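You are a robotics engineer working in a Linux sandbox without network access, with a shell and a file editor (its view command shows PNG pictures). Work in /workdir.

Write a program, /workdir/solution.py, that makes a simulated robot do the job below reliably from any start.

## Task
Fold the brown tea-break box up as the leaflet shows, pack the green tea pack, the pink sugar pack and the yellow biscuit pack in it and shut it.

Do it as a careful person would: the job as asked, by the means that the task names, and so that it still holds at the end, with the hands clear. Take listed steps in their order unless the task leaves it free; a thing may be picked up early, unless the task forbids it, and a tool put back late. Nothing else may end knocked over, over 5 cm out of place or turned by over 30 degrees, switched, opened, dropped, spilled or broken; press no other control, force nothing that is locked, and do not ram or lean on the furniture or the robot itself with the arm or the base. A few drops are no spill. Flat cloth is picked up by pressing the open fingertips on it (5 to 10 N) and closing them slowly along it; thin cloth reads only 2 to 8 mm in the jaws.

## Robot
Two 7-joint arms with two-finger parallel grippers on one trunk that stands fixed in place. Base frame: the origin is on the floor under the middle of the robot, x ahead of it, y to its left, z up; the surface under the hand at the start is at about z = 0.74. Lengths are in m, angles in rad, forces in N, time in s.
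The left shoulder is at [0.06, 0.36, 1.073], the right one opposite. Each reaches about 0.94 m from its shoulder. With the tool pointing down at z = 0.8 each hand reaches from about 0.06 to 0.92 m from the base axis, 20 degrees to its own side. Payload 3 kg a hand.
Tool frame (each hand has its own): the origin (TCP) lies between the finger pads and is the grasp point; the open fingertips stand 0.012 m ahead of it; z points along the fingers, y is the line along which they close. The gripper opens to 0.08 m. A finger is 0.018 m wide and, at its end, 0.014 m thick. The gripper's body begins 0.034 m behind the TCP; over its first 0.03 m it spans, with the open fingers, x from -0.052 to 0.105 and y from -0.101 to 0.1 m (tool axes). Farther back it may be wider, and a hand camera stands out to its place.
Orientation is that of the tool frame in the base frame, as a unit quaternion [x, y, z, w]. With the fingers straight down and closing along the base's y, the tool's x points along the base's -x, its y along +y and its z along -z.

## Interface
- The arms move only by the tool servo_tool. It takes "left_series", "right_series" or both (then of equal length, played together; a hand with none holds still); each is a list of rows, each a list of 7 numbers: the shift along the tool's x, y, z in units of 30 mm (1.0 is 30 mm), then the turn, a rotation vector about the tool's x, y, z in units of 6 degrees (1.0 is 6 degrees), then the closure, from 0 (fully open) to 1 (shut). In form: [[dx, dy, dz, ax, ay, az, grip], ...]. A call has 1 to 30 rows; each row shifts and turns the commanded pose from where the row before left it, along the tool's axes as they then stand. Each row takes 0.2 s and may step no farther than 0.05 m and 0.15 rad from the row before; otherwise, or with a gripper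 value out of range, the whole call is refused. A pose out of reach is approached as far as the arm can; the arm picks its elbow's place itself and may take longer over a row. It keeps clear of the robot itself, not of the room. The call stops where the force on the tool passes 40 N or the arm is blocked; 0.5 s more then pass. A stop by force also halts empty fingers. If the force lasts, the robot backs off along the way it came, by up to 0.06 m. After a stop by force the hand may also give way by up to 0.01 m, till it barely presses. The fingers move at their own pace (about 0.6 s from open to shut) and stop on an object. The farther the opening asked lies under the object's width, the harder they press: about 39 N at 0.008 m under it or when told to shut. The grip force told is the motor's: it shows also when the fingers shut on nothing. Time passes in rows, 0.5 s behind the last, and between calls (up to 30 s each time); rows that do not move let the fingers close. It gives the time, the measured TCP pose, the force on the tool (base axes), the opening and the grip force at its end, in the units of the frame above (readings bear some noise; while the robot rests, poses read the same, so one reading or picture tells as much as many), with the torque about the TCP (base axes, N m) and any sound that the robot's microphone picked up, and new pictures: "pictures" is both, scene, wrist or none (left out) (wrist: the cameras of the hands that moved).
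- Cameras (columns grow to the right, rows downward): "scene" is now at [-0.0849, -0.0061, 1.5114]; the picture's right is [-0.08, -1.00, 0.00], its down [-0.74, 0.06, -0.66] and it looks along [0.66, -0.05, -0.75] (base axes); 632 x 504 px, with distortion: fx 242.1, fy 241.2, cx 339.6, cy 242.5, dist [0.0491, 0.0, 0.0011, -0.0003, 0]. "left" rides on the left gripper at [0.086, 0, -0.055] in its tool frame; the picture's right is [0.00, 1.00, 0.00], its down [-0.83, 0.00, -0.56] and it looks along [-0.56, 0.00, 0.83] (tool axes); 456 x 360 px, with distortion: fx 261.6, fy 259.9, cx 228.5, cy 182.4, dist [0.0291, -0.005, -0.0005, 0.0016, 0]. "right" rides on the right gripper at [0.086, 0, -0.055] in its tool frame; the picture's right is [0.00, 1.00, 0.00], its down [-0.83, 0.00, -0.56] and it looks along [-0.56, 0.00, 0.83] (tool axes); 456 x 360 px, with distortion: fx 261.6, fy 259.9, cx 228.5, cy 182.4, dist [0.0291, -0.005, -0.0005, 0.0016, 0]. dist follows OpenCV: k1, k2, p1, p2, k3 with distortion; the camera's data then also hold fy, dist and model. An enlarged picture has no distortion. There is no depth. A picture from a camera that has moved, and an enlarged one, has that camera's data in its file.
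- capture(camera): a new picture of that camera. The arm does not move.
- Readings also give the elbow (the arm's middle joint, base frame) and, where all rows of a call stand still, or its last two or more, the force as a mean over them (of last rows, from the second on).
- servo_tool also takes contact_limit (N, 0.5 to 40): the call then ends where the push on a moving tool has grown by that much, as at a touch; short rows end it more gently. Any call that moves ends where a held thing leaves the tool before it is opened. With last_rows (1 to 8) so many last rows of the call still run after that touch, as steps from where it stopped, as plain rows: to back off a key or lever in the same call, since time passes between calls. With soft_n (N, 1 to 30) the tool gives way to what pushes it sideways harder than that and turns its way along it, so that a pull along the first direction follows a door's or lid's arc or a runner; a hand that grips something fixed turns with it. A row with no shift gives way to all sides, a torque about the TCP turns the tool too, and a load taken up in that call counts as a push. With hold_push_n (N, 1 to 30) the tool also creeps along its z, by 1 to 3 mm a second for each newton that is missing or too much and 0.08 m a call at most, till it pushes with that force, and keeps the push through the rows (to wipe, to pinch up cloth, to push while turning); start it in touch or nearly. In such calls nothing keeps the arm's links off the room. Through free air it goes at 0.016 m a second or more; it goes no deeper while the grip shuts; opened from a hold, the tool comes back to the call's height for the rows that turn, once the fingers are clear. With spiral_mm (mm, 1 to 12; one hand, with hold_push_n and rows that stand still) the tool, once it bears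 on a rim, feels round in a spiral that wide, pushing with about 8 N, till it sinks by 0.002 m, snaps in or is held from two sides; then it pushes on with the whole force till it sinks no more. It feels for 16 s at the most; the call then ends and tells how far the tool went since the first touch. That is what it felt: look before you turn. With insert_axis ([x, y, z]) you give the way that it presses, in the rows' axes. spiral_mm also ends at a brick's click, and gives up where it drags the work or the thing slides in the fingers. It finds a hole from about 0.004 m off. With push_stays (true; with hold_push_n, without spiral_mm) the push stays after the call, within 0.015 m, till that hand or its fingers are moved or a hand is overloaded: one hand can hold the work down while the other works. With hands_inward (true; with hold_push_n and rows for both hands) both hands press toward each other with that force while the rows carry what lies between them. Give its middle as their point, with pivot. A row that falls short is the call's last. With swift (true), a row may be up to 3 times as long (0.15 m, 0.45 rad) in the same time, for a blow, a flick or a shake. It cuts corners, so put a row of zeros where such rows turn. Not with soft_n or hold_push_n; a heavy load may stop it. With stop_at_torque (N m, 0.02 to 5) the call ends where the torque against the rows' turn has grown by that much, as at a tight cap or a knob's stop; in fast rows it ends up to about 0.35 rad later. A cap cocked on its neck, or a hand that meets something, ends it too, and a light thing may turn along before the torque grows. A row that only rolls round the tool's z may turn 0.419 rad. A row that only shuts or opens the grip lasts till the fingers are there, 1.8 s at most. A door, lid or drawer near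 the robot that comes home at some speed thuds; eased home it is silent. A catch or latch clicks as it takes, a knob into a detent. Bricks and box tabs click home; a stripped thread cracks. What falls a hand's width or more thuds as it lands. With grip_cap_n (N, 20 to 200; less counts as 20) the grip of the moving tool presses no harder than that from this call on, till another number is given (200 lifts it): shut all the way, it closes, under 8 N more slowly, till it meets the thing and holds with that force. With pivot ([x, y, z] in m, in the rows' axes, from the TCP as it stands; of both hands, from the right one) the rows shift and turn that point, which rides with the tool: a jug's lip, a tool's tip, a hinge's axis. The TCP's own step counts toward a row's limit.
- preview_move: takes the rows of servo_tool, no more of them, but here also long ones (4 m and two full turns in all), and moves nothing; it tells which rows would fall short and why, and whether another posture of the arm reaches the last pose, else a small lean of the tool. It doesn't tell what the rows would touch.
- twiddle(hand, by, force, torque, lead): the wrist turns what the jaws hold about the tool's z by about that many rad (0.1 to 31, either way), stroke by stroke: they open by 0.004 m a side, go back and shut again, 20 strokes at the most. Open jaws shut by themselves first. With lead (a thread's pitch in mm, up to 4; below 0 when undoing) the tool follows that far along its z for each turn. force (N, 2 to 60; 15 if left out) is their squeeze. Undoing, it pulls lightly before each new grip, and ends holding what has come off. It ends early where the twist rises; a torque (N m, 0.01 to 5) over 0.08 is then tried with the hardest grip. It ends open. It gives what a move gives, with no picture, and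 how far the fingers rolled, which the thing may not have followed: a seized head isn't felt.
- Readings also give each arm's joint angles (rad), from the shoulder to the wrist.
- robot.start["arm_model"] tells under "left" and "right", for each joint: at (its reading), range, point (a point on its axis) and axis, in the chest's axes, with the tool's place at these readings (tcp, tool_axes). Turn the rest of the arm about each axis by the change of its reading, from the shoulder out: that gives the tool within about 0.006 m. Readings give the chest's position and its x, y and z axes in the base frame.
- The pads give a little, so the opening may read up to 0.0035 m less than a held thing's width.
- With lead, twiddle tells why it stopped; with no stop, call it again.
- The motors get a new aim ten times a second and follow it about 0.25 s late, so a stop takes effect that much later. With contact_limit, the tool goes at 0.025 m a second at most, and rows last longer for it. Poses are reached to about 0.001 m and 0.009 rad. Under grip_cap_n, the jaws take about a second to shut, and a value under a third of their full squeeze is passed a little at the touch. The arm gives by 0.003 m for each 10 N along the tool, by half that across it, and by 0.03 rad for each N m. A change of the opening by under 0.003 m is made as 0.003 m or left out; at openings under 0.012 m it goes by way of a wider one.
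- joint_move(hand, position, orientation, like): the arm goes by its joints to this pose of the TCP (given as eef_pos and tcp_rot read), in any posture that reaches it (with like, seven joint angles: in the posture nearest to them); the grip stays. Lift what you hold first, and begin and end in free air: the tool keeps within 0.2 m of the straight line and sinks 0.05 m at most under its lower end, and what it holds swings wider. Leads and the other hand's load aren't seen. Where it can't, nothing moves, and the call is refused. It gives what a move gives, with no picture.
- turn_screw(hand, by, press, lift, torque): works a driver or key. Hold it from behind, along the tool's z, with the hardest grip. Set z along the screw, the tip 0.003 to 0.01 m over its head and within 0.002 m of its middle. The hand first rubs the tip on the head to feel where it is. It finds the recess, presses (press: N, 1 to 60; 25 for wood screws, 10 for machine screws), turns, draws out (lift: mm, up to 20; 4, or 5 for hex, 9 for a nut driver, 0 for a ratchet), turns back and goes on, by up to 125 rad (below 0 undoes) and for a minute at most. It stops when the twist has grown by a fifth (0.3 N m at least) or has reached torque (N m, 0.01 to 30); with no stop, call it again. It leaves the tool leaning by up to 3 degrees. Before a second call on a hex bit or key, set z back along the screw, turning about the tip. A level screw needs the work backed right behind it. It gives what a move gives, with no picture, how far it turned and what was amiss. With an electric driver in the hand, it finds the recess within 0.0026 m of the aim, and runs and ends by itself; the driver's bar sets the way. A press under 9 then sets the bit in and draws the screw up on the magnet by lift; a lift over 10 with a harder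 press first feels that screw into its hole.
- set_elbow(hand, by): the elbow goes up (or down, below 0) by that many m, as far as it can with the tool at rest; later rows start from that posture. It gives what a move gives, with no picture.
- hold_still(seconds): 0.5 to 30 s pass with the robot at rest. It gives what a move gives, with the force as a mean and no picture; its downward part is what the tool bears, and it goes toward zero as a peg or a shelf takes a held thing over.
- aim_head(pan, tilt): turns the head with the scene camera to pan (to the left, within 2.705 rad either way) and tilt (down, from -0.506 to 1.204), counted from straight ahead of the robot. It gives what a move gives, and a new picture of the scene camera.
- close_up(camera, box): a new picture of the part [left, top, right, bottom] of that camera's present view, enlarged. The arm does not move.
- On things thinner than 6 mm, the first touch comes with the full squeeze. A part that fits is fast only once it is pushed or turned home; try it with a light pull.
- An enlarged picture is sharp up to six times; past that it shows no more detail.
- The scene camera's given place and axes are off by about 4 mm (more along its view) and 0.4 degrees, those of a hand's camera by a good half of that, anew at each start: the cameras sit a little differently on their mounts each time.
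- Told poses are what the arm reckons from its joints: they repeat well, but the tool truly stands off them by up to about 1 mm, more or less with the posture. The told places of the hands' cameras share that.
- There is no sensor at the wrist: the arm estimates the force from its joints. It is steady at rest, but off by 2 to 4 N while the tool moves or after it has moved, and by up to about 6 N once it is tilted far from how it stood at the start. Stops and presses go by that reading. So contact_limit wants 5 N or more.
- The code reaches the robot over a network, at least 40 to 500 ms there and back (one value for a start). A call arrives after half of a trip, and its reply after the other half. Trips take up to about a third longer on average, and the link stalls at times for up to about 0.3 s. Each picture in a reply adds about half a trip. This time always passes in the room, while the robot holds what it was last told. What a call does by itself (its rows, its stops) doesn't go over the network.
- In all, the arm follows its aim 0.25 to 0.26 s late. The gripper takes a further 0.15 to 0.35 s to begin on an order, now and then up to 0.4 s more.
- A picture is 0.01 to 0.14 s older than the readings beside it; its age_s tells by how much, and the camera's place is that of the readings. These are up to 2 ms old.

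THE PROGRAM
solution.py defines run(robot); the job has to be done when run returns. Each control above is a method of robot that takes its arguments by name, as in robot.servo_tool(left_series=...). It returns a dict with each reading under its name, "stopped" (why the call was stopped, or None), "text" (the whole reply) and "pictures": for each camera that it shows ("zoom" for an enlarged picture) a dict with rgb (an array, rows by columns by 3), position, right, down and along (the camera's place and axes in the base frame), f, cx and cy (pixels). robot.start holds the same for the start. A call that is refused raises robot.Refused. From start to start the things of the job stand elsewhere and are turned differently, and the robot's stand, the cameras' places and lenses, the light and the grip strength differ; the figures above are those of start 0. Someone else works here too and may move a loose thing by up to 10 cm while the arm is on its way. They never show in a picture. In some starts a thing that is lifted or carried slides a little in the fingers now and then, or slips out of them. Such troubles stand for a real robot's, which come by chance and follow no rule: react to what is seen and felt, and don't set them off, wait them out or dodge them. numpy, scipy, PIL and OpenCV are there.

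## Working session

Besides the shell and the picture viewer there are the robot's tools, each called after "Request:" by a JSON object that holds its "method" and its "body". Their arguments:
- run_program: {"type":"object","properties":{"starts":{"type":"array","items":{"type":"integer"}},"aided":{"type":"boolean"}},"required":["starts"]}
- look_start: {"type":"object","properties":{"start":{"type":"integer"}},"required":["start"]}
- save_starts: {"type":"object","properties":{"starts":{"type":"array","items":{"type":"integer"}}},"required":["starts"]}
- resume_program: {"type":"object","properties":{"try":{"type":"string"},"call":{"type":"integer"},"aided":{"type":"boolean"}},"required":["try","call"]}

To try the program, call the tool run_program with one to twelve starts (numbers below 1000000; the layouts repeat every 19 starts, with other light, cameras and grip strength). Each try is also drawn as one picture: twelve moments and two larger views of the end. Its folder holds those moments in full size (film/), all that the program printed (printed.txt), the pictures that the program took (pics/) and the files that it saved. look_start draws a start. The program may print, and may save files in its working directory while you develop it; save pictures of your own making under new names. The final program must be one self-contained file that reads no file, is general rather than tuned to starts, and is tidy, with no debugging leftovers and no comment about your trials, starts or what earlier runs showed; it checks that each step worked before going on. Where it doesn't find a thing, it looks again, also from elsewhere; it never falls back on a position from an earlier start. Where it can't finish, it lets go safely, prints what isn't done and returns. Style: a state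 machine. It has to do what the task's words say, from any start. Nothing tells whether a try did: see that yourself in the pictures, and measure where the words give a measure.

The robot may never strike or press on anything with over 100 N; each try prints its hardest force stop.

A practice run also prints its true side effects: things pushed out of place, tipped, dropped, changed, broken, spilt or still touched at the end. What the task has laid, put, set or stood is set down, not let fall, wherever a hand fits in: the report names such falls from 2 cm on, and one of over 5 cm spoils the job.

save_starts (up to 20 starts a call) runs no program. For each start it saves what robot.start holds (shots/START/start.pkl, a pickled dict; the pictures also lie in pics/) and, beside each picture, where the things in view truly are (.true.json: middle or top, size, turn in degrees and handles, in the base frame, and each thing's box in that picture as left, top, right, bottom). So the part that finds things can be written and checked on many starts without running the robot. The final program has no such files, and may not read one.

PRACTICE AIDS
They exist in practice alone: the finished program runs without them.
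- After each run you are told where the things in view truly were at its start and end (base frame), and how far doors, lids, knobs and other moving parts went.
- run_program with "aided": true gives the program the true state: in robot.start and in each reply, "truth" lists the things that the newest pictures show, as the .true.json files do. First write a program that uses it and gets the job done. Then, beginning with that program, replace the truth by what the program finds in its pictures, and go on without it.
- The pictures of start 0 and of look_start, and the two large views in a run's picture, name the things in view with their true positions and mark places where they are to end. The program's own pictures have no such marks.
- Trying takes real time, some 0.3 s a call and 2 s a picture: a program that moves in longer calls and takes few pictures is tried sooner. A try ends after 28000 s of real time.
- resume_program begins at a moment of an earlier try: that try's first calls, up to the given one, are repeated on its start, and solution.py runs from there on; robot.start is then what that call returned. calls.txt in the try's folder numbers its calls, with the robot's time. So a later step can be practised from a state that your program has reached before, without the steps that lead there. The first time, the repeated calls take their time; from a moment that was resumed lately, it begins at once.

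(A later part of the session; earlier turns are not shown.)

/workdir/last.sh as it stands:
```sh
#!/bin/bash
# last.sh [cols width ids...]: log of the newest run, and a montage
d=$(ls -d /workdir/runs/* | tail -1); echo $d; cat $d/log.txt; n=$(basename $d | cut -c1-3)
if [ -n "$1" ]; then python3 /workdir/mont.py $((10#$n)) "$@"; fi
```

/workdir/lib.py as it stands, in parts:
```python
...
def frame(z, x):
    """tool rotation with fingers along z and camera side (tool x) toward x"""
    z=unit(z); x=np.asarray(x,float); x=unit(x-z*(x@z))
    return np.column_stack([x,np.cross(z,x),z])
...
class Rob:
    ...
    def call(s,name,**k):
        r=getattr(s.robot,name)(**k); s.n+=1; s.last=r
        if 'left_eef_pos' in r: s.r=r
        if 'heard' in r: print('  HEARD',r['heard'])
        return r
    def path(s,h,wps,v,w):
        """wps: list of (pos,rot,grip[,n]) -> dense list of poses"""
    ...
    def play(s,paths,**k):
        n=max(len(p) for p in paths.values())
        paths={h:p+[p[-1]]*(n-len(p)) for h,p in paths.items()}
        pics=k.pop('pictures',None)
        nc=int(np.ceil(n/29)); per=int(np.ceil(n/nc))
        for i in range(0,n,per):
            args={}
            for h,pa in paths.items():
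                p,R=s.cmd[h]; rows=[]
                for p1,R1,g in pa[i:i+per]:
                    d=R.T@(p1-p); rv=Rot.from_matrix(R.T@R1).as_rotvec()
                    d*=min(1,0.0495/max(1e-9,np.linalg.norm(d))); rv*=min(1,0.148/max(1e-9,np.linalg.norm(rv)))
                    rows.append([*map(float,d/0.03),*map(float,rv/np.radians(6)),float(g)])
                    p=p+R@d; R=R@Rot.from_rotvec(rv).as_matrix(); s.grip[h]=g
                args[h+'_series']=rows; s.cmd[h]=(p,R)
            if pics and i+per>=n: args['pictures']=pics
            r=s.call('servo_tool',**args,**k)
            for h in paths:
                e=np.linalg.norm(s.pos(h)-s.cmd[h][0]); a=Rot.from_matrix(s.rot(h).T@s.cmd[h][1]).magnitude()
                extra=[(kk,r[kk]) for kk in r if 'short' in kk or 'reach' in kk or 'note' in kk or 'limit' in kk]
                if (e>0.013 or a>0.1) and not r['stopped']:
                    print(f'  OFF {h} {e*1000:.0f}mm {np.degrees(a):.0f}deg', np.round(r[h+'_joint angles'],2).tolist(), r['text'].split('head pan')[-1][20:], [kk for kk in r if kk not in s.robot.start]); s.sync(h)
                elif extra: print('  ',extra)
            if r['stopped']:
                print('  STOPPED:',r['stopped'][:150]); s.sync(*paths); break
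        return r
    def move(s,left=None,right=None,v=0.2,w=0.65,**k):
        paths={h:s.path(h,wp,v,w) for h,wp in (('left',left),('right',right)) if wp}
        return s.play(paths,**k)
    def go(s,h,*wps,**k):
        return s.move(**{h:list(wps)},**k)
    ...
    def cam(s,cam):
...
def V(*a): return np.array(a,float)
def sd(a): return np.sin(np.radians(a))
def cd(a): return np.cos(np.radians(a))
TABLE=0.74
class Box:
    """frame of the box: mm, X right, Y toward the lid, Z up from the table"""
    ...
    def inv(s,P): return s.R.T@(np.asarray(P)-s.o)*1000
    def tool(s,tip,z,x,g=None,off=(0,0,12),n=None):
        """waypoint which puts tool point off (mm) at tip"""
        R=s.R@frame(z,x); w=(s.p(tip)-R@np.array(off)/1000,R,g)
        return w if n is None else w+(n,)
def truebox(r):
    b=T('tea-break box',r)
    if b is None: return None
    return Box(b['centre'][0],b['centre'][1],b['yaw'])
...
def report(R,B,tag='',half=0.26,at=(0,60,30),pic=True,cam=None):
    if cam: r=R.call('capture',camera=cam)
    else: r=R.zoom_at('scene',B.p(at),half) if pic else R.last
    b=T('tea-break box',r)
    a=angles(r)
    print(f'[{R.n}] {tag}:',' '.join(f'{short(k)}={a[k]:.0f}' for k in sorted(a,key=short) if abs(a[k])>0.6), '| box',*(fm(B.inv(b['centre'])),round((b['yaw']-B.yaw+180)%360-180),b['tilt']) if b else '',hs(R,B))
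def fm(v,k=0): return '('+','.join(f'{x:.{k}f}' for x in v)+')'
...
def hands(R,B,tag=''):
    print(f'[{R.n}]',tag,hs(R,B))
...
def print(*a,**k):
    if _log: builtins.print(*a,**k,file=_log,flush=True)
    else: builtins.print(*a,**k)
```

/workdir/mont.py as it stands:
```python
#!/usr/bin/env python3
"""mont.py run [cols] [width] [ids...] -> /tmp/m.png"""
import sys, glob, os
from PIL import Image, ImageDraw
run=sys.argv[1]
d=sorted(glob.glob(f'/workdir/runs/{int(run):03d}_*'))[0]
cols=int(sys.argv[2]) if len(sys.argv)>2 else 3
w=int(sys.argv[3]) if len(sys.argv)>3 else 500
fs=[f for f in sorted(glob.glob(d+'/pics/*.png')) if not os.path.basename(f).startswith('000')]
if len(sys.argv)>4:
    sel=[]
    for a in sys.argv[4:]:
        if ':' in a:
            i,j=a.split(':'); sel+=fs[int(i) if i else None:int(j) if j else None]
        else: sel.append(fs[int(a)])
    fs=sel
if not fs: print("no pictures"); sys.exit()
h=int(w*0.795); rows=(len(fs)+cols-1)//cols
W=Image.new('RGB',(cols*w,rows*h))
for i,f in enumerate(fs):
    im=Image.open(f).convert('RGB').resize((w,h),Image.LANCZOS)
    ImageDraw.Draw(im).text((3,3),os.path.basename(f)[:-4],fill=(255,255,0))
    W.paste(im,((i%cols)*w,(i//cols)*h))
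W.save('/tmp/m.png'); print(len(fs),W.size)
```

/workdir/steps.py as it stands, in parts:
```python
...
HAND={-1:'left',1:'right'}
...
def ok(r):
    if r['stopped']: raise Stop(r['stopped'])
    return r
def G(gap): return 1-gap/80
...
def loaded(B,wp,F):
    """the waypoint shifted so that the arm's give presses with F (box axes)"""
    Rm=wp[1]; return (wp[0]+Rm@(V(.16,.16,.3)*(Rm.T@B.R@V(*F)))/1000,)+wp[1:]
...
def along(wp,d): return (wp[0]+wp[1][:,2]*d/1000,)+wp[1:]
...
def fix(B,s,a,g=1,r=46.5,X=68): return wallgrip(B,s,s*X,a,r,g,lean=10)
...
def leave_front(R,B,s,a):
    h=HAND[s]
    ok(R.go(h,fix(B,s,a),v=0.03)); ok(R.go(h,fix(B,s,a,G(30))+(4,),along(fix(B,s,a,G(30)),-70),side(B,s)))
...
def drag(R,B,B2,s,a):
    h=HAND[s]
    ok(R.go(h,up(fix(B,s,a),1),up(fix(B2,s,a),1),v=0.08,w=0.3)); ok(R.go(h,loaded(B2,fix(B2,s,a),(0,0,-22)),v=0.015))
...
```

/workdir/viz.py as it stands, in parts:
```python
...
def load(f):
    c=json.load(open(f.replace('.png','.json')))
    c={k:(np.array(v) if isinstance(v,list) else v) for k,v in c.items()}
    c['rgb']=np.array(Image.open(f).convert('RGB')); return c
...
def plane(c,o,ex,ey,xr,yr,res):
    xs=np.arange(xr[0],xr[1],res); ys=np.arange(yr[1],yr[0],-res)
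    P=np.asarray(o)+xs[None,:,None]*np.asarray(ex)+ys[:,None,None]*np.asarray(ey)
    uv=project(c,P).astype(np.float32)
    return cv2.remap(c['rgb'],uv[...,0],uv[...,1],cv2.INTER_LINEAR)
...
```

Request:
{"method": "resume_program", "body": {"try": "062_start1", "call": 249, "aided": true}}

```text
start 1: the program ran to its end; ended at 421 s after 22 calls; force stops 0; side effects: none; picture: runs/064_start1/film.png
truly, at the start (base frame, m): brown tea-break box middle [0.456, 0.022, 0.741], turned -88.0 degrees; green tea pack middle [0.764, 0.262, 0.749], turned 165.0 degrees; brown tea-break box inside top [0.46, 0.022, 0.743], turned -88.0 degrees; pink sugar pack middle [0.527, -0.311, 0.748], turned -104.0 degrees; yellow biscuit pack middle [0.62, -0.225, 0.749], turned 92.0 degrees; brown tea-break box right lid wing middle [0.639, -0.088, 0.741], turned to 0.0 degrees (shut 90.0, open 0.0); brown tea-break box right inner wall middle [0.462, -0.182, 0.741], turned to 0.0 degrees (shut 90.0, open 0.0); brown tea-break box right back ear middle [0.549, -0.102, 0.741], turned to 0.0 degrees (shut 90.0, open 0.0); brown tea-break box left back ear middle [0.541, 0.15, 0.741], turned to 0.0 degrees (shut 90.0, open 0.0); brown tea-break box right wall top middle [0.461, -0.148, 0.741], turned to 0.0 degrees (shut 90.0, open 0.0); brown tea-break box left lid wing middle [0.633, 0.142, 0.741], turned to 0.0 degrees (shut 90.0, open 0.0); brown tea-break box left outer wall middle [0.452, 0.157, 0.741], turned to -0.0 degrees (shut 90.0, open 0.0); brown tea-break box left wall top middle [0.451, 0.191, 0.741], turned to 0.0 degrees (shut 90.0, open 0.0); brown tea-break box back wall middle [0.547, 0.024, 0.741], turned to -0.0 degrees (shut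 90.0, open 0.0); brown tea-break box right outer wall middle [0.46, -0.113, 0.741], turned to -0.0 degrees (shut 90.0, open 0.0); brown tea-break box left inner wall middle [0.45, 0.226, 0.741], turned to 0.0 degrees (shut 90.0, open 0.0)
truly, at the end (base frame, m): brown tea-break box middle [0.527, -0.001, 0.741], turned -90.0 degrees; green tea pack middle [0.764, 0.262, 0.749], turned 165.0 degrees; pink sugar pack middle [0.527, -0.311, 0.748], turned -104.0 degrees; yellow biscuit pack middle [0.62, -0.225, 0.749], turned 92.0 degrees; brown tea-break box right wall top middle [0.526, -0.102, 0.805], turned to 81.7 degrees (shut 90.0, open 0.0); brown tea-break box left wall top middle [0.527, 0.099, 0.805], turned to 81.4 degrees (shut 90.0, open 0.0); brown tea-break box right front ear middle [0.493, -0.101, 0.772], turned to 89.5 degrees (shut 90.0, open 0.0); brown tea-break box left front ear middle [0.494, 0.099, 0.772], turned to 89.5 degrees (shut 90.0, open 0.0); brown tea-break box right outer wall middle [0.526, -0.105, 0.773], turned to 89.6 degrees (shut 90.0, open 0.0); brown tea-break box left outer wall middle [0.527, 0.102, 0.773], turned to 89.6 degrees (shut 90.0, open 0.0); brown tea-break box right lid wing middle [0.527, -0.094, 0.779], turned to 89.1 degrees (shut 90.0, open 0.0); brown tea-break box right inner wall middle [0.526, -0.098, 0.774], turned to 97.6 degrees (shut 90.0, open 0.0); brown tea-break box left inner wall middle [0.527, 0.095, 0.775], turned to 97.9 degrees (shut 90.0, open 0.0); brown tea-break box left lid wing middle [0.528, 0.091, 0.779], turned to 89.1 degrees (shut 90.0, open 0.0); brown tea-break box lid middle [0.527, -0.001, 0.802], turned to 91.5 degrees (shut 90.0, open 0.0); brown tea-break box front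 wall middle [0.467, -0.001, 0.773], turned to 89.3 degrees (shut 90.0, open 0.0)
truly, parts that move: brown tea-break box right lid wing turns from 90 (shut) to 0 (open) degrees: 0 at the start, 0 to 89.1 on the way, 89.1 at the end; brown tea-break box right inner wall turns from 90 (shut) to 0 (open) degrees: 0 at the start, 0 to 97.6 on the way, 97.6 at the end; brown tea-break box right back ear turns from 90 (shut) to 0 (open) degrees: 0 at the start, 0 to 0 on the way, 0 at the end; brown tea-break box left back ear turns from 90 (shut) to 0 (open) degrees: 0 at the start, 0 to 90 on the way, 89.5 at the end; brown tea-break box right wall top turns from 90 (shut) to 0 (open) degrees: 0 at the start, 0 to 81.7 on the way, 81.7 at the end; brown tea-break box left lid wing turns from 90 (shut) to 0 (open) degrees: 0 at the start, 0 to 89.1 on the way, 89.1 at the end; brown tea-break box left outer wall turns from 90 (shut) to 0 (open) degrees: -0 at the start, -0 to 90.4 on the way, 89.6 at the end; brown tea-break box left wall top turns from 90 (shut) to 0 (open) degrees: 0 at the start, 0 to 81.4 on the way, 81.4 at the end
```

```bash
cd /workdir && ./last.sh 4 400 | sed -E 's/ [lr](Be|Fe|I|O|T)=[0-9]+//g'
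```

```text
/workdir/runs/064_start1
[3] 72: B=91 F=90 L=15 Tuck=115 lLw=82 rLw=82 | box (1,-0,1) 0 0 | l(-54.6,-57.2,65.0) F(-1,-2,14) g59.8 | r(34.9,17.9,132.0) F(-0,2,3) g59.8 e-0.26
[7] 32: B=91 F=90 L=54 Tuck=119 lLw=88 rLw=88 | box (-0,-3,1) 0 0 | l(-249.4,-69.1,125.4) F(0,-2,-2) g60.1 | r(34.5,-15.8,89.3) F(1,-0,6) g60.5 e-0.24
[9] 21: B=91 F=90 L=65 Tuck=118 lLw=88 rLw=88 | box (-0,-2,1) 0 0 | l(-249.4,-69.1,125.5) F(1,-1,-2) g60.1 | r(34.2,-19.7,79.4) F(-0,-1,6) g58.3 e-0.23
[11] let go: B=91 F=90 L=78 Tuck=100 lLw=89 rLw=89 | box (1,-3,1) 0 0 | l(-249.4,-69.1,125.4) F(1,-1,-2) g60.1 | r(35.2,-31.1,77.7) F(1,2,3) g76.0 e-0.25
[13] 3: B=91 F=89 L=85 Tuck=94 lLw=89 rLw=89 | box (1,-4,1) 0 0 | l(-249.4,-69.2,125.5) F(0,-1,-2) g60.1 | r(34.5,-33.0,74.2) F(-1,1,5) g76.0 e-0.26
[15] -4: B=91 F=89 L=92 Tuck=88 lLw=89 rLw=89 | box (1,-3,1) 0 0 | l(-249.4,-69.2,125.5) F(1,-1,-2) g60.1 | r(34.4,-32.9,71.2) F(2,-2,11) g77.4 e-0.26
[18] off: B=91 F=89 L=92 Tuck=88 lLw=89 rLw=89 | box (1,-3,1) 0 0 | l(-249.4,-69.0,125.4) F(1,-1,-2) g60.1 | r(35.5,-32.7,82.4) F(-0,-0,1) g78.1 e-0.26
[20] clear: B=91 F=89 L=92 lLw=89 rLw=89 | box (1,-3,1) 0 0 | l(-249.4,-68.8,125.3) F(-0,-1,-2) g60.1 | r(215.1,-58.4,163.3) F(-2,-1,1) g78.1 e-0.34
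[22] later: B=91 F=89 lLw=89 rLw=89 | box (1,-3,1) 0 0 | l(-249.2,-69.0,125.4) F(-0,-1,-2) g60.1 | r(215.1,-58.8,163.3) F(-2,-2,1) g78.1 e-0.34
10 (1600, 954)
```

View /tmp/m.png

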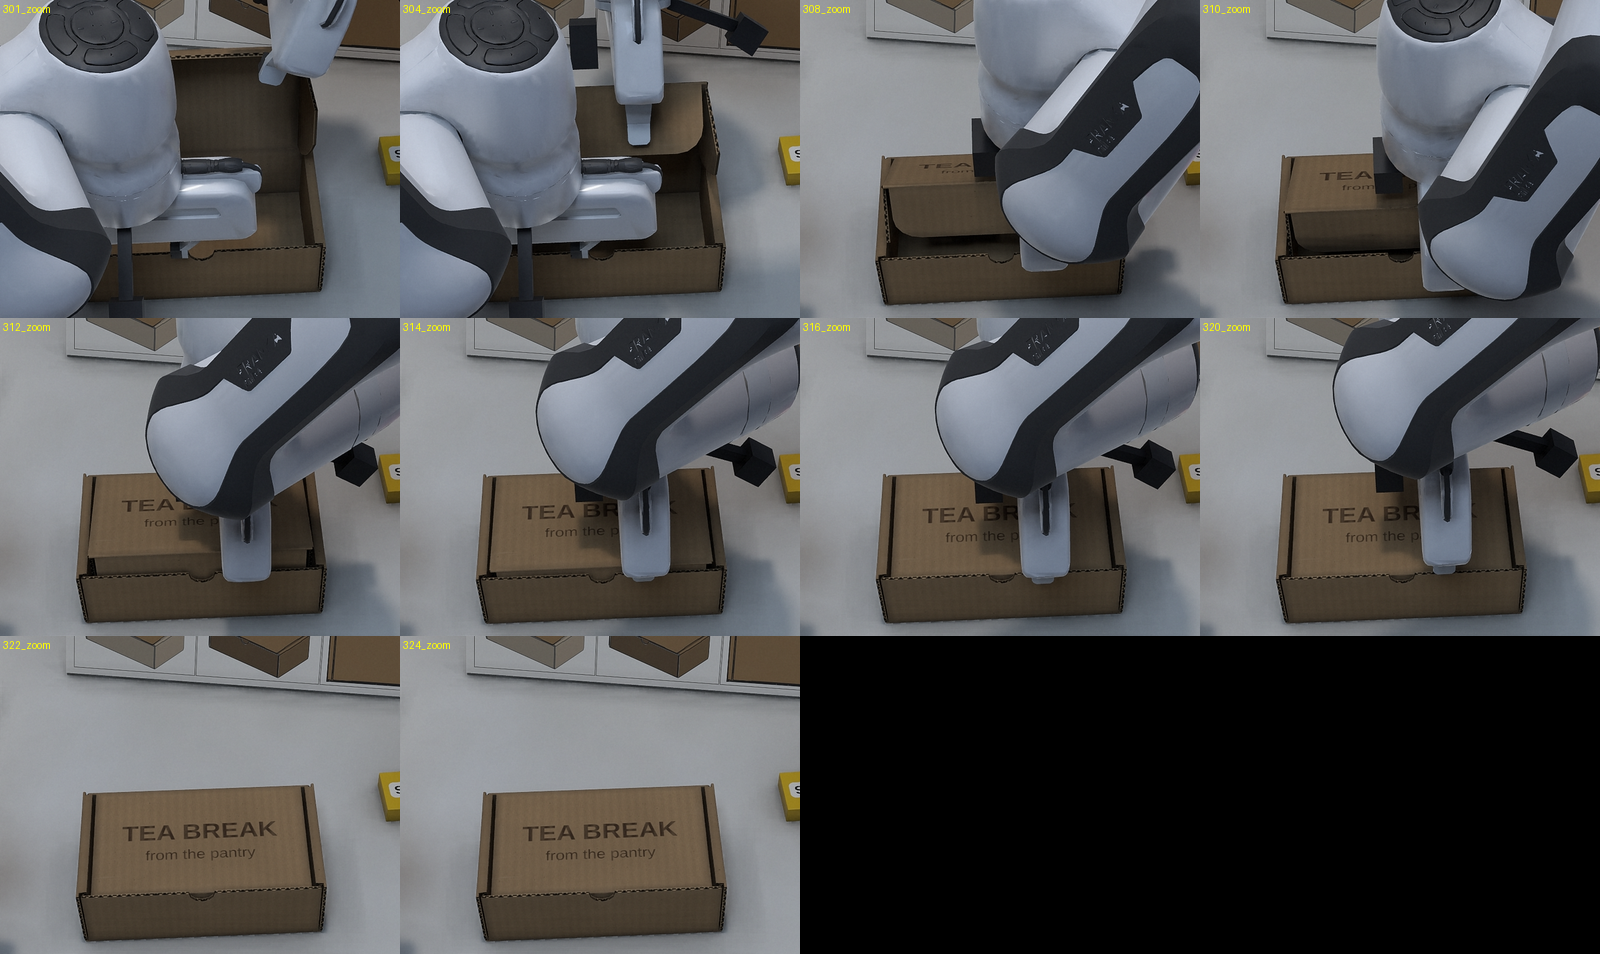

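```bash
cd /workdir
cat viz.py; python3 - <<'E'
import json,glob,pickle,numpy as np
for i in range(19):
    f=glob.glob(f'/workdir/shots/{i}/pics/*scene*.true.json')[0]
    t=json.load(open(f)); t=t if isinstance(t,list) else t.get('things',t)
    s=''
    for o in t:
        if 'pack' in o['name'] or o['name'].endswith('box'): s+=f" {o['name'][:2]}{np.round(o['centre'],3).tolist()} {o['yaw']:.0f} {np.round(np.array(o['size'])*1000).astype(int).tolist() if i<3 else ''}"
    print(i,s, {tuple(o['size']) for o in t if 'pack' in o['name']}-{(.1,.056,.018),(.105,.045,.017),(.09,.05,.018)})
E
ls pics | head -30
```

```text
import json, numpy as np, cv2
from PIL import Image
def load(f):
    c=json.load(open(f.replace('.png','.json')))
    c={k:(np.array(v) if isinstance(v,list) else v) for k,v in c.items()}
    c['rgb']=np.array(Image.open(f).convert('RGB')); return c
def project(c,P):
    d=np.asarray(P,float)-c['position']; z=d@c['along']
    x,y=d@c['right']/z,d@c['down']/z
    if 'dist' in c:
        k1,k2,p1,p2,k3=c['dist']; r2=x*x+y*y; k=1+k1*r2+k2*r2**2+k3*r2**3
        x,y=x*k+2*p1*x*y+p2*(r2+2*x*x), y*k+p1*(r2+2*y*y)+2*p2*x*y
    uv=np.stack([c['cx']+c['f']*x,c['cy']+c.get('fy',c['f'])*y],-1)
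    uv[z<=0]=-1
    return uv
def plane(c,o,ex,ey,xr,yr,res):
    xs=np.arange(xr[0],xr[1],res); ys=np.arange(yr[1],yr[0],-res)
    P=np.asarray(o)+xs[None,:,None]*np.asarray(ex)+ys[:,None,None]*np.asarray(ey)
    uv=project(c,P).astype(np.float32)
    return cv2.remap(c['rgb'],uv[...,0],uv[...,1],cv2.INTER_LINEAR)
def grid(im,xr,yr,res,step):
    im=im.copy(); ov=im.copy()
    for x in np.arange(np.ceil(xr[0]/step),xr[1]/step)*step:
        u=int(round((x-xr[0])/res)); cv2.line(ov,(u,0),(u,im.shape[0]),(0,255,255),1); cv2.putText(im,f'{x*1000:.0f}',(u+2,12),0,0.4,(255,255,0),1)
    for y in np.arange(np.ceil(yr[0]/step),yr[1]/step)*step:
        v=int(round((yr[1]-y)/res)); cv2.line(ov,(0,v),(im.shape[1],v),(0,255,255),1); cv2.putText(im,f'{y*1000:.0f}',(2,v-2),0,0.4,(255,255,0),1)
    return cv2.addWeighted(im,0.75,ov,0.25,0)
0  br[0.573, 0.054, 0.741] -91 [206, 118, 3] gr[0.779, 0.271, 0.749] 152 [100, 56, 18] pi[0.674, -0.353, 0.748] 28 [105, 45, 17] ye[0.517, -0.256, 0.749] -128 [90, 50, 18] set()
1  br[0.456, 0.022, 0.741] -88 [206, 118, 3] gr[0.764, 0.262, 0.749] 165 [100, 56, 18] pi[0.527, -0.311, 0.748] -104 [105, 45, 17] ye[0.62, -0.225, 0.749] 92 [90, 50, 18] set()
2  br[0.526, -0.035, 0.741] 116 [206, 118, 3] gr[0.789, 0.237, 0.749] 81 [100, 56, 18] pi[0.643, -0.342, 0.748] 58 [105, 45, 17] ye[0.472, -0.311, 0.749] 63 [90, 50, 18] set()
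3  br[0.419, -0.13, 0.741] -73  gr[0.444, 0.196, 0.749] -1  pi[0.538, -0.447, 0.748] 158  ye[0.374, -0.449, 0.749] 27  set()
4  br[0.442, -0.062, 0.741] -64  gr[0.605, 0.24, 0.749] 82  pi[0.526, -0.414, 0.748] 31  ye[0.403, -0.355, 0.749] -42  set()
5  br[0.421, -0.01, 0.741] -57  gr[0.688, 0.282, 0.749] 126  pi[0.599, -0.285, 0.748] 155  ye[0.361, -0.294, 0.749] -59  set()
6  br[0.394, -0.004, 0.741] -85  gr[0.71, 0.245, 0.749] -83  pi[0.711, -0.276, 0.748] 158  ye[0.508, -0.4, 0.749] 91  set()
7  br[0.403, -0.092, 0.741] -91  gr[0.505, 0.258, 0.749] 9  pi[0.535, -0.331, 0.748] -88  ye[0.377, -0.51, 0.749] -22  set()
8  br[0.397, -0.17, 0.741] -88  gr[0.555, 0.179, 0.749] -20  pi[0.61, -0.404, 0.748] -106  ye[0.432, -0.49, 0.749] -113  set()
9  br[0.465, 0.035, 0.741] -118  gr[0.514, 0.337, 0.749] 45  pi[0.681, -0.283, 0.748] 160  ye[0.434, -0.363, 0.749] 32  set()
10  br[0.559, -0.005, 0.741] -91  gr[0.782, 0.238, 0.749] -105  pi[0.757, -0.319, 0.748] -133  ye[0.626, -0.339, 0.749] -69  set()
11  br[0.51, -0.074, 0.741] -72  gr[0.558, 0.268, 0.749] -17  pi[0.596, -0.395, 0.748] -33  ye[0.424, -0.356, 0.749] -88  set()
12  br[0.427, -0.145, 0.741] -127  gr[0.666, 0.224, 0.749] 97  pi[0.526, -0.462, 0.748] 160  ye[0.399, -0.417, 0.749] 112  set()
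13  br[0.435, 0.0, 0.741] -61  gr[0.575, 0.346, 0.749] 166  pi[0.736, -0.255, 0.748] -8  ye[0.498, -0.413, 0.749] -154  set()
14  br[0.418, 0.055, 0.741] -85  gr[0.668, 0.279, 0.749] 6  pi[0.383, -0.297, 0.748] -133  ye[0.415, -0.468, 0.749] 91  set()
15  br[0.461, 0.006, 0.741] -99  gr[0.719, 0.225, 0.749] -133  pi[0.602, -0.294, 0.748] 31  ye[0.426, -0.328, 0.749] -164  set()
16  br[0.512, -0.163, 0.741] 42  gr[0.652, 0.211, 0.749] -67  pi[0.743, -0.332, 0.748] -61  ye[0.517, -0.418, 0.749] 47  set()
17  br[0.382, 0.026, 0.741] -92  gr[0.502, 0.293, 0.749] -153  pi[0.486, -0.276, 0.748] -145  ye[0.618, -0.251, 0.749] -9  set()
18  br[0.567, 0.023, 0.741] -106  gr[0.753, 0.263, 0.749] -86  pi[0.767, -0.322, 0.748] 16  ye[0.54, -0.338, 0.749] 170  set()
```

```bash
cd /workdir && cat tops.py; python3 - <<'E'
import pickle,numpy as np,cv2
from viz import *
ims=[]
for i in range(19):
    st=pickle.load(open(f'shots/{i}/start.pkl','rb')); c=st['pictures']['scene']
    im=plane(c,[0,0,0.742],[0,-1,0],[1,0,0],(-0.6,0.72),(0.15,1.05),0.0034)
    im=np.ascontiguousarray(im); cv2.putText(im,str(i),(4,18),0,0.6,(255,0,0),2); ims.append(im)
ims.append(ims[0]*0)
cv2.imwrite('/tmp/m.png',np.vstack([np.hstack(ims[i:i+4]) for i in range(0,20,4)])[...,::-1])
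print({k:(type(v).__name__) for k,v in st.items()}); print({k:(v if k!='rgb' else v.shape) for k,v in c.items()})
E
```

```text
import sys
from viz import *
ims=[]
for k in map(int,sys.argv[1:]):
    c=load(f'shots/{k}/pics/000_scene.png')
    im=plane(c,[0,0,0.74],[0,-1,0],[1,0,0],(-0.65,0.65),(0.1,1.15),0.0026)
    im=grid(im,(-0.65,0.65),(0.1,1.15),0.0026,0.2); cv2.putText(im,str(k),(440,30),0,1,(255,0,0),2); ims.append(im)
while len(ims)%3: ims.append(ims[0]*0)
Image.fromarray(np.vstack([np.hstack(ims[i:i+3]) for i in range(0,len(ims),3)])).save('/tmp/m.png')
{'stopped': 'NoneType', 'text': 'str', 't': 'float', 'left_eef_pos': 'list', 'left_tcp_rot': 'list', 'left_wrist_force': 'list', 'left_wrist_torque': 'list', 'left_finger_gap': 'float', 'left_grip_force': 'float', 'left_joint angles': 'list', 'left_elbow': 'list', 'right_eef_pos': 'list', 'right_tcp_rot': 'list', 'right_wrist_force': 'list', 'right_wrist_torque': 'list', 'right_finger_gap': 'float', 'right_grip_force': 'float', 'right_joint angles': 'list', 'right_elbow': 'list', 'chest position': 'list', 'chest axes': 'list', 'head pan, tilt': 'list', 'pictures': 'dict', 'arm_model': 'dict'}
{'position': array([-8.370e-02, -6.000e-04,  1.513e+00]), 'right': array([-0.0063, -1.    ,  0.    ]), 'down': array([-0.7344,  0.0046, -0.6787]), 'along': array([ 0.6787, -0.0043, -0.7344]), 'f': 303.0, 'cx': 339.6, 'cy': 242.5, 'fy': 301.9, 'dist': array([ 0.0491,  0.    ,  0.0011, -0.0003,  0.    ]), 'model': 'radial', 'age_s': 0.041, 'rgb': (504, 632, 3)}
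```

View /tmp/m.png

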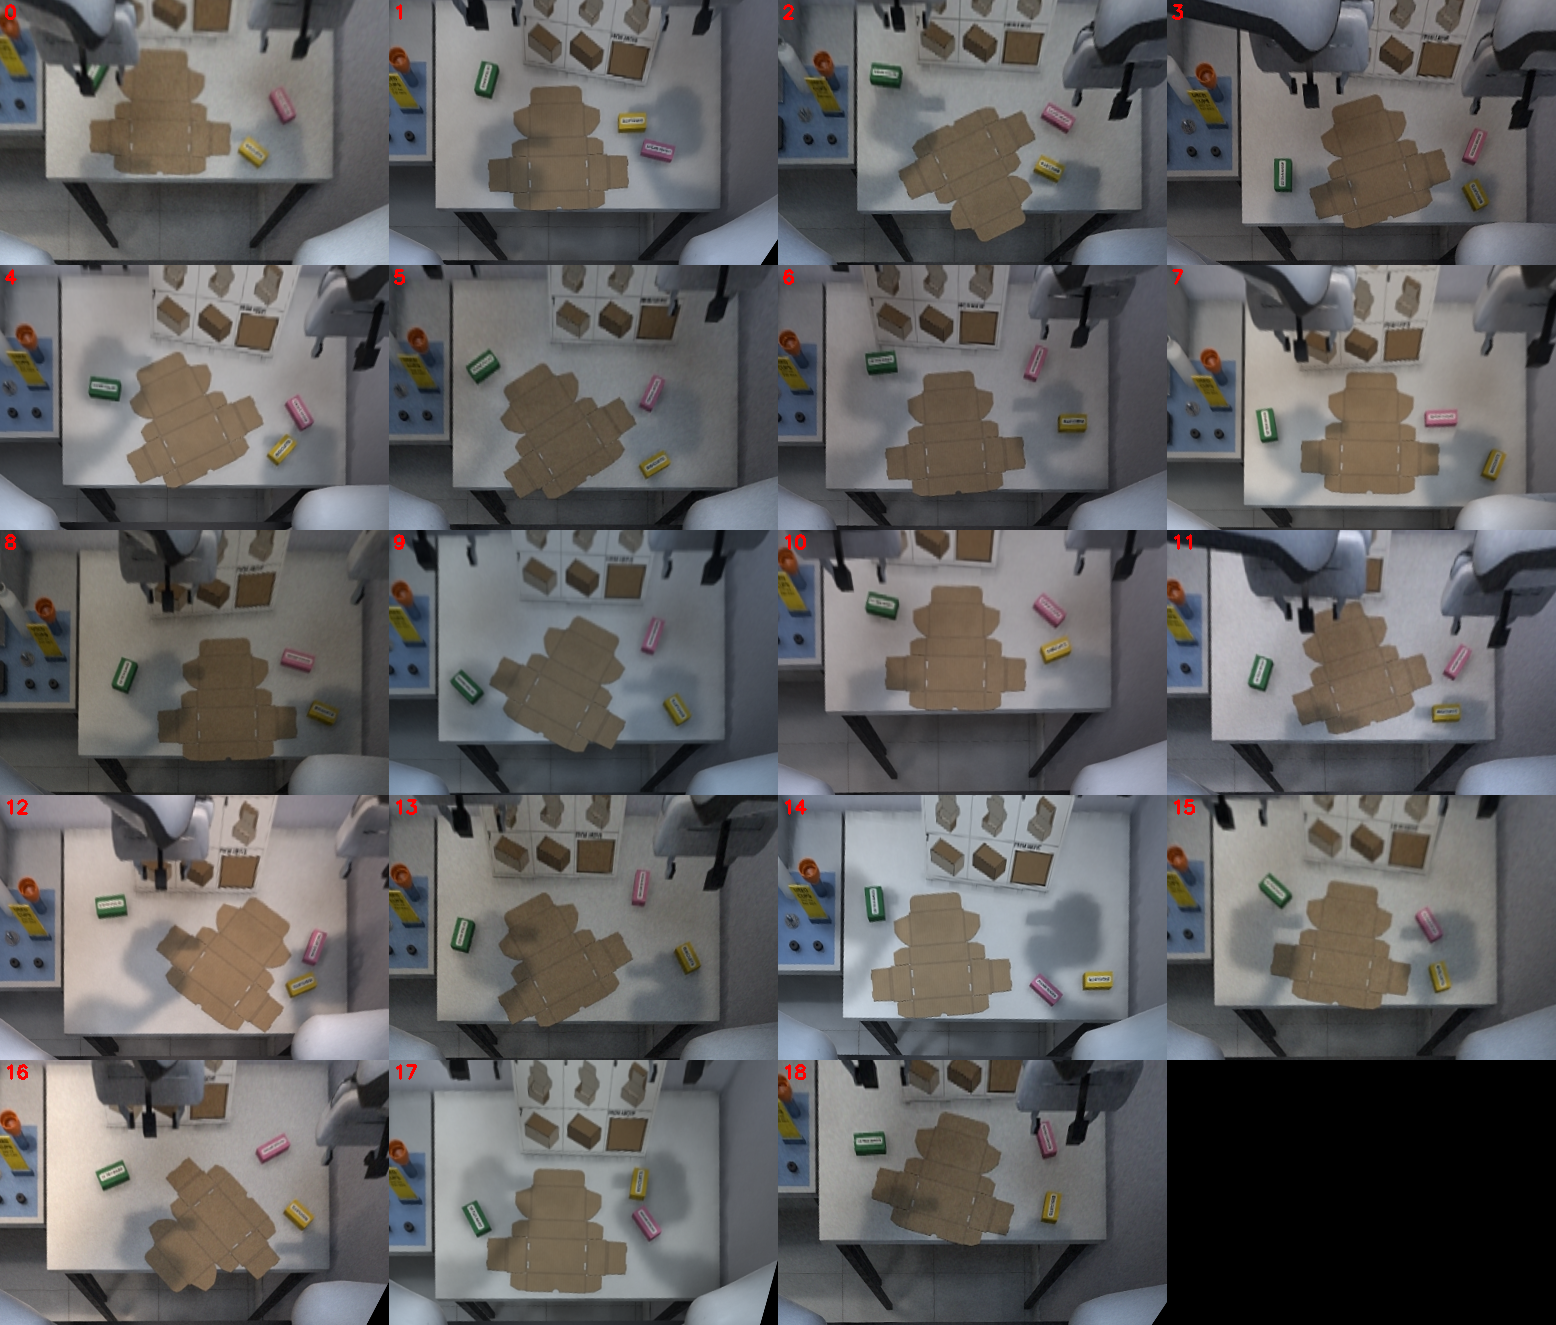

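```bash
cd /workdir && ls runs/002*/pics runs/003*/pics | head -40; python3 - <<'E'
import pickle,numpy as np,cv2
st=pickle.load(open('/workdir/shots/17/start.pkl','rb')); c=st['pictures']['scene']
im=c['rgb'][60:260,230:450]
cv2.imwrite('/tmp/m.png',cv2.resize(im,None,fx=4,fy=4,interpolation=cv2.INTER_CUBIC)[...,::-1])
E
python3 mont.py 2 4 400
```

```text
runs/002_start0/pics:
000_left.json
000_left.png
000_right.json
000_right.png
000_scene.json
000_scene.png
001_zoom.json
001_zoom.png
002_zoom.json
002_zoom.png

runs/003_start1/pics:
000_left.json
000_left.png
000_right.json
000_right.png
000_scene.json
000_scene.png
004_zoom.json
004_zoom.png
2 (1600, 318)
```

View /tmp/m.png

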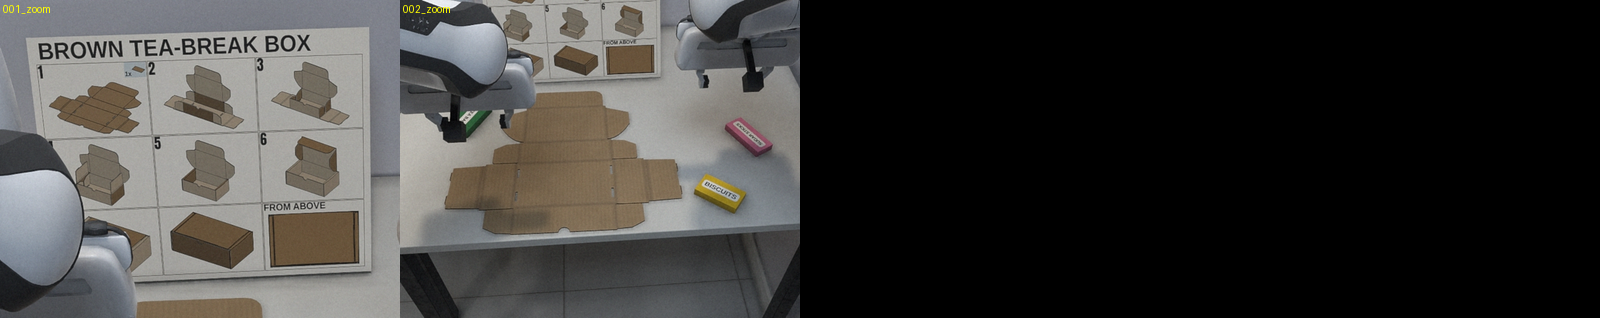

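```bash
cd /workdir && cat > solution.py <<'E'
import sys; sys.path.insert(0,'/workdir')
from steps import *
def run(robot):
    R=Rob(robot); R.cam('scene')
    B=Box(.53,-.05,-90)
    def rep(tag):
        report(R,B,tag,half=0.17,at=(0,10,60))
        print('   ',*[f"{t['name'][:2]}{fm(B.inv(t['centre']),1)}/{(t['yaw']-B.yaw)%180-90:.0f}/{t.get('tilt')}" for t in R.last['truth'] if 'pack' in t['name']])
    R.cmd['right']=loaded(B,fix(B,1,90),(0,0,-22))[:2]
    try:
        B2=Box(.53,0,-90); drag(R,B,B2,1,90); B=B2; leave_front(R,B,1,90)
        ok(R.move(right=[B.tool(V(300,-40,150),-Z,V(0,-1,0),0)],left=[B.tool(V(-300,-40,150),-Z,V(0,-1,0),0)]))
        B=truebox(R.call('capture',camera='scene'))
        P={'pink':(.527,-.311,-104,105,45),'yellow':(.62,-.225,92,90,50),'green':(.764,.262,165,100,56)}
        for name,X0,X1,tilt,Zt,low in (('pink',-42,-49,12,17,6),('yellow',8,-14,0,23,9),('green',46,46,-12,17,6)):
            x,y,yaw,l,w=P[name]; s=1 if y<0 else -1; h=HAND[s]
            d=V(cd(yaw),sd(yaw),0); d*=np.sign(d@V(-cd(30),-s*sd(30),0))
            Rm=frame(-Z,d); off=8
            A=lambda z,g: (V(x,y,TABLE+(z+12)/1000)+d*off/1000,Rm,g)
            ok(R.go(h,A(120,0))); R.call('capture',camera=h)
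            ok(R.go(h,A(25,0))); ok(R.go(h,A(low,0),v=0.05)); ok(R.go(h,A(low,1)+(6,))); hands(R,B,'gripped')
            Q=lambda X,Y,z,t=tilt,g=1: B.tool(V(X,Y-off,z),V(-sd(t),0,-cd(t)),V(0,-1,0),g)
            ok(R.go(h,A(35,1))); ok(R.go(h,Q(s*230,-10,40,0),Q(s*220,-10,90,0),Q(X0,0,95))); R.call('capture',camera=h); rep('over')
            Y=min(8,56.5-l/2)
            ok(R.go(h,Q(X0,0,45),v=0.06)); ok(R.go(h,Q(X0,0,Zt),Q(X1,Y,Zt),v=0.025)); rep('in')
            g=G(w+5)
            ok(R.go(h,Q(X1,Y,Zt,g=g)+(5,),along(Q(X1,Y,Zt,g=g),-70),Q(X1,-10,100,0,g),B.tool(V(s*300,-40,150),-Z,V(0,-1,0),0))); rep('out')
            B=truebox(R.last) or B
    except Stop: rep('stop')
E
```

```text
(no output)
```

Request:
{"method": "resume_program", "body": {"try": "054_start1", "call": 198, "aided": true}}

```text
start 1: the program ran to its end; ended at 288 s after 5 calls; force stops 1, the hardest at 40 N; side effects: none; picture: runs/065_start1/film.png
truly, at the start (base frame, m): brown tea-break box middle [0.456, 0.022, 0.741], turned -88.0 degrees; green tea pack middle [0.764, 0.262, 0.749], turned 165.0 degrees; brown tea-break box inside top [0.46, 0.022, 0.743], turned -88.0 degrees; pink sugar pack middle [0.527, -0.311, 0.748], turned -104.0 degrees; yellow biscuit pack middle [0.62, -0.225, 0.749], turned 92.0 degrees; brown tea-break box right lid wing middle [0.639, -0.088, 0.741], turned to 0.0 degrees (shut 90.0, open 0.0); brown tea-break box right inner wall middle [0.462, -0.182, 0.741], turned to 0.0 degrees (shut 90.0, open 0.0); brown tea-break box right back ear middle [0.549, -0.102, 0.741], turned to 0.0 degrees (shut 90.0, open 0.0); brown tea-break box left back ear middle [0.541, 0.15, 0.741], turned to 0.0 degrees (shut 90.0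, open 0.0); brown tea-break box right wall top middle [0.461, -0.148, 0.741], turned to 0.0 degrees (shut 90.0, open 0.0); brown tea-break box left lid wing middle [0.633, 0.142, 0.741], turned to 0.0 degrees (shut 90.0, open 0.0); brown tea-break box left outer wall middle [0.452, 0.157, 0.741], turned to -0.0 degrees (shut 90.0, open 0.0); brown tea-break box left wall top middle [0.451, 0.191, 0.741], turned to 0.0 degrees (shut 90.0, open 0.0); brown tea-break box back wall middle [0.547, 0.024, 0.741], turned to -0.0 degrees (shut 90.0, open 0.0); brown tea-break box right outer wall middle [0.46, -0.113, 0.741], turned to -0.0 degrees (shut 90.0, open 0.0); brown tea-break box left inner wall middle [0.45, 0.226, 0.741], turned to 0.0 degrees (shut 90.0, open 0.0)
truly, at the end (base frame, m): brown tea-break box middle [0.53, 0.0, 0.741], turned -90.0 degrees; green tea pack middle [0.764, 0.262, 0.749], turned 165.0 degrees; brown tea-break box inside top [0.534, 0.0, 0.743], turned -90.0 degrees; pink sugar pack middle [0.527, -0.311, 0.748], turned -104.0 degrees; brown tea-break box right wall top middle [0.531, -0.101, 0.805], turned to 81.7 degrees (shut 90.0, open 0.0); brown tea-break box right inner wall middle [0.531, -0.097, 0.774], turned to 97.6 degrees (shut 90.0, open 0.0); brown tea-break box right outer wall middle [0.531, -0.104, 0.773], turned to 89.6 degrees (shut 90.0, open 0.0); brown tea-break box left wall top middle [0.53, 0.1, 0.805], turned to 80.9 degrees (shut 90.0, open 0.0); brown tea-break box front wall middle [0.471, -0.001, 0.773], turned to 89.8 degrees (shut 90.0, open 0.0); brown tea-break box lid middle [0.589, 0.0, 0.862], turned to 0.4 degrees (shut 90.0, open 0.0); brown tea-break box left inner wall middle [0.53, 0.096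, 0.775], turned to 98.3 degrees (shut 90.0, open 0.0); brown tea-break box left front ear middle [0.497, 0.1, 0.772], turned to 89.5 degrees (shut 90.0, open 0.0); brown tea-break box left outer wall middle [0.53, 0.103, 0.773], turned to 89.6 degrees (shut 90.0, open 0.0); brown tea-break box left lid wing middle [0.589, 0.115, 0.863], turned to 0.1 degrees (shut 90.0, open 0.0); brown tea-break box left back ear middle [0.563, 0.1, 0.772], turned to 89.5 degrees (shut 90.0, open 0.0); brown tea-break box tuck flap middle [0.589, 0.0, 0.947], turned to 0.5 degrees (shut 90.0, open 0.0)
truly, parts that move: brown tea-break box right lid wing turns from 90 (shut) to 0 (open) degrees: 0 at the start, 0 to 0 on the way, 0 at the end; brown tea-break box right inner wall turns from 90 (shut) to 0 (open) degrees: 0 at the start, 0 to 97.6 on the way, 97.6 at the end; brown tea-break box right back ear turns from 90 (shut) to 0 (open) degrees: 0 at the start, 0 to 0 on the way, 0 at the end; brown tea-break box left back ear turns from 90 (shut) to 0 (open) degrees: 0 at the start, 0 to 89.5 on the way, 89.5 at the end; brown tea-break box right wall top turns from 90 (shut) to 0 (open) degrees: 0 at the start, 0 to 81.7 on the way, 81.7 at the end; brown tea-break box left lid wing turns from 90 (shut) to 0 (open) degrees: 0 at the start, 0 to 0.1 on the way, 0.1 at the end; brown tea-break box left outer wall turns from 90 (shut) to 0 (open) degrees: -0 at the start, -0 to 89.6 on the way, 89.6 at the end; brown tea-break box left wall top turns from 90 (shut) to 0 (open) degrees: 0 at the start, 0 to 80.9 on the way, 80.9 at the end
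```

```bash
cd /workdir && ./last.sh 5 320 | sed -E 's/ [lr](Be|Fe|I|O|T)=[0-9]+//g'
```

```text
/workdir/runs/065_start1
  STOPPED: stopped in row 7 (right hand): the force on the tool passed its limit at 40 N (the readings are from after the stop) (hand on the other arm); the comm
[5] stop: B=90 F=90 | box (0,0,1) 0 0 | l(-40.7,-27.7,108.4) F(-1,-1,0) g30.2 | r(77.3,-64.1,63.1) F(2,-2,0) g69.8 e-0.28
    gr(-262.0,234.0,9.0)/-15/0 pi(311.0,-3.0,8.0)/76/0
2 (1600, 254)
```

View /tmp/m.png

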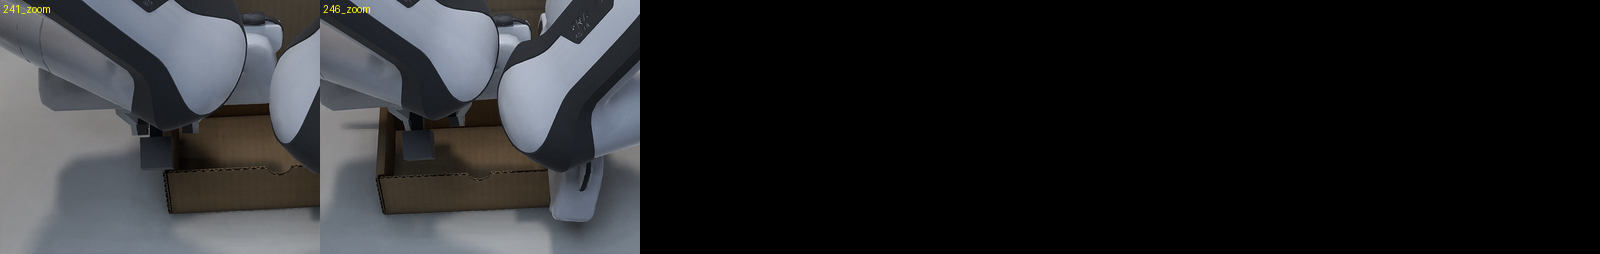

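```bash
cd /workdir && sed -i 's/        B2=Box(.53,0,-90); drag/        ok(R.go("left",B.tool(V(-300,-40,110),-Z,V(0,-1,0),0)))\n        B2=Box(.53,0,-90); drag/' solution.py
```

```text
(no output)
```

Request:
{"method": "resume_program", "body": {"try": "054_start1", "call": 198, "aided": true}}

```text
start 1: the program ran to its end; ended at 354 s after 47 calls; force stops 1, the hardest at 43 N; side effects: tp tea is still touched; tea mailer left roll is still touched; picture: runs/066_start1/film.png
truly, at the start (base frame, m): brown tea-break box middle [0.456, 0.022, 0.741], turned -88.0 degrees; green tea pack middle [0.764, 0.262, 0.749], turned 165.0 degrees; brown tea-break box inside top [0.46, 0.022, 0.743], turned -88.0 degrees; pink sugar pack middle [0.527, -0.311, 0.748], turned -104.0 degrees; yellow biscuit pack middle [0.62, -0.225, 0.749], turned 92.0 degrees; brown tea-break box right lid wing middle [0.639, -0.088, 0.741], turned to 0.0 degrees (shut 90.0, open 0.0); brown tea-break box right inner wall middle [0.462, -0.182, 0.741], turned to 0.0 degrees (shut 90.0, open 0.0); brown tea-break box right back ear middle [0.549, -0.102, 0.741], turned to 0.0 degrees (shut 90.0, open 0.0); brown tea-break box left back ear middle [0.541, 0.15, 0.741], turned to 0.0 degrees (shut 90.0, open 0.0); brown tea-break box right wall top middle [0.461, -0.148, 0.741], turned to 0.0 degrees (shut 90.0, open 0.0); brown tea-break box left lid wing middle [0.633, 0.142, 0.741], turned to 0.0 degrees (shut 90.0, open 0.0); brown tea-break box left outer wall middle [0.452, 0.157, 0.741], turned to -0.0 degrees (shut 90.0, open 0.0); brown tea-break box left wall top middle [0.451, 0.191, 0.741], turned to 0.0 degrees (shut 90.0, open 0.0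); brown tea-break box back wall middle [0.547, 0.024, 0.741], turned to -0.0 degrees (shut 90.0, open 0.0); brown tea-break box right outer wall middle [0.46, -0.113, 0.741], turned to -0.0 degrees (shut 90.0, open 0.0); brown tea-break box left inner wall middle [0.45, 0.226, 0.741], turned to 0.0 degrees (shut 90.0, open 0.0)
truly, at the end (base frame, m): brown tea-break box middle [0.521, -0.091, 0.741], turned -93.0 degrees; green tea pack middle [0.529, -0.048, 0.788], turned -180.0 degrees; brown tea-break box inside top [0.525, -0.091, 0.743], turned -93.0 degrees; pink sugar pack middle [0.529, -0.028, 0.751], turned 177.0 degrees; yellow biscuit pack middle [0.534, -0.078, 0.752], turned -3.0 degrees; brown tea-break box left wall top middle [0.526, 0.009, 0.804], turned to 94.9 degrees (shut 90.0, open 0.0); brown tea-break box left inner wall middle [0.526, 0.006, 0.773], turned to 85.5 degrees (shut 90.0, open 0.0); brown tea-break box left outer wall middle [0.526, 0.012, 0.773], turned to 89.6 degrees (shut 90.0, open 0.0); brown tea-break box left front ear middle [0.493, 0.011, 0.772], turned to 89.5 degrees (shut 90.0, open 0.0); brown tea-break box front wall middle [0.462, -0.088, 0.773], turned to 90.0 degrees (shut 90.0, open 0.0); brown tea-break box back wall middle [0.58, -0.094, 0.773], turned to 89.8 degrees (shut 90.0, open 0.0); brown tea-break box lid middle [0.58, -0.094, 0.862], turned to 0.3 degrees (shut 90.0, open 0.0); brown tea-break box left lid wing middle [0.585, 0.021, 0.863], turned to 1.4 degrees (shut 90.0, open 0.0); brown tea-break box right lid wing middle [0.572, -0.209, 0.863], turned to 6.4 degrees (shut 90.0, open 0.0); brown tea-break box right inner wall middle [0.517, -0.187, 0.774], turned to 97.6 degrees (shut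 90.0, open 0.0); brown tea-break box right wall top middle [0.516, -0.191, 0.805], turned to 81.7 degrees (shut 90.0, open 0.0)
truly, parts that move: brown tea-break box right lid wing turns from 90 (shut) to 0 (open) degrees: 0 at the start, 0 to 6.4 on the way, 6.4 at the end; brown tea-break box right inner wall turns from 90 (shut) to 0 (open) degrees: 0 at the start, 0 to 97.6 on the way, 97.6 at the end; brown tea-break box right back ear turns from 90 (shut) to 0 (open) degrees: 0 at the start, 0 to 0 on the way, 0 at the end; brown tea-break box left back ear turns from 90 (shut) to 0 (open) degrees: 0 at the start, 0 to 89.5 on the way, 89.5 at the end; brown tea-break box right wall top turns from 90 (shut) to 0 (open) degrees: 0 at the start, 0 to 81.7 on the way, 81.7 at the end; brown tea-break box left lid wing turns from 90 (shut) to 0 (open) degrees: 0 at the start, 0 to 1.4 on the way, 1.4 at the end; brown tea-break box left outer wall turns from 90 (shut) to 0 (open) degrees: -0 at the start, -0 to 89.7 on the way, 89.6 at the end; brown tea-break box left wall top turns from 90 (shut) to 0 (open) degrees: 0 at the start, 0 to 94.9 on the way, 94.9 at the end
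```

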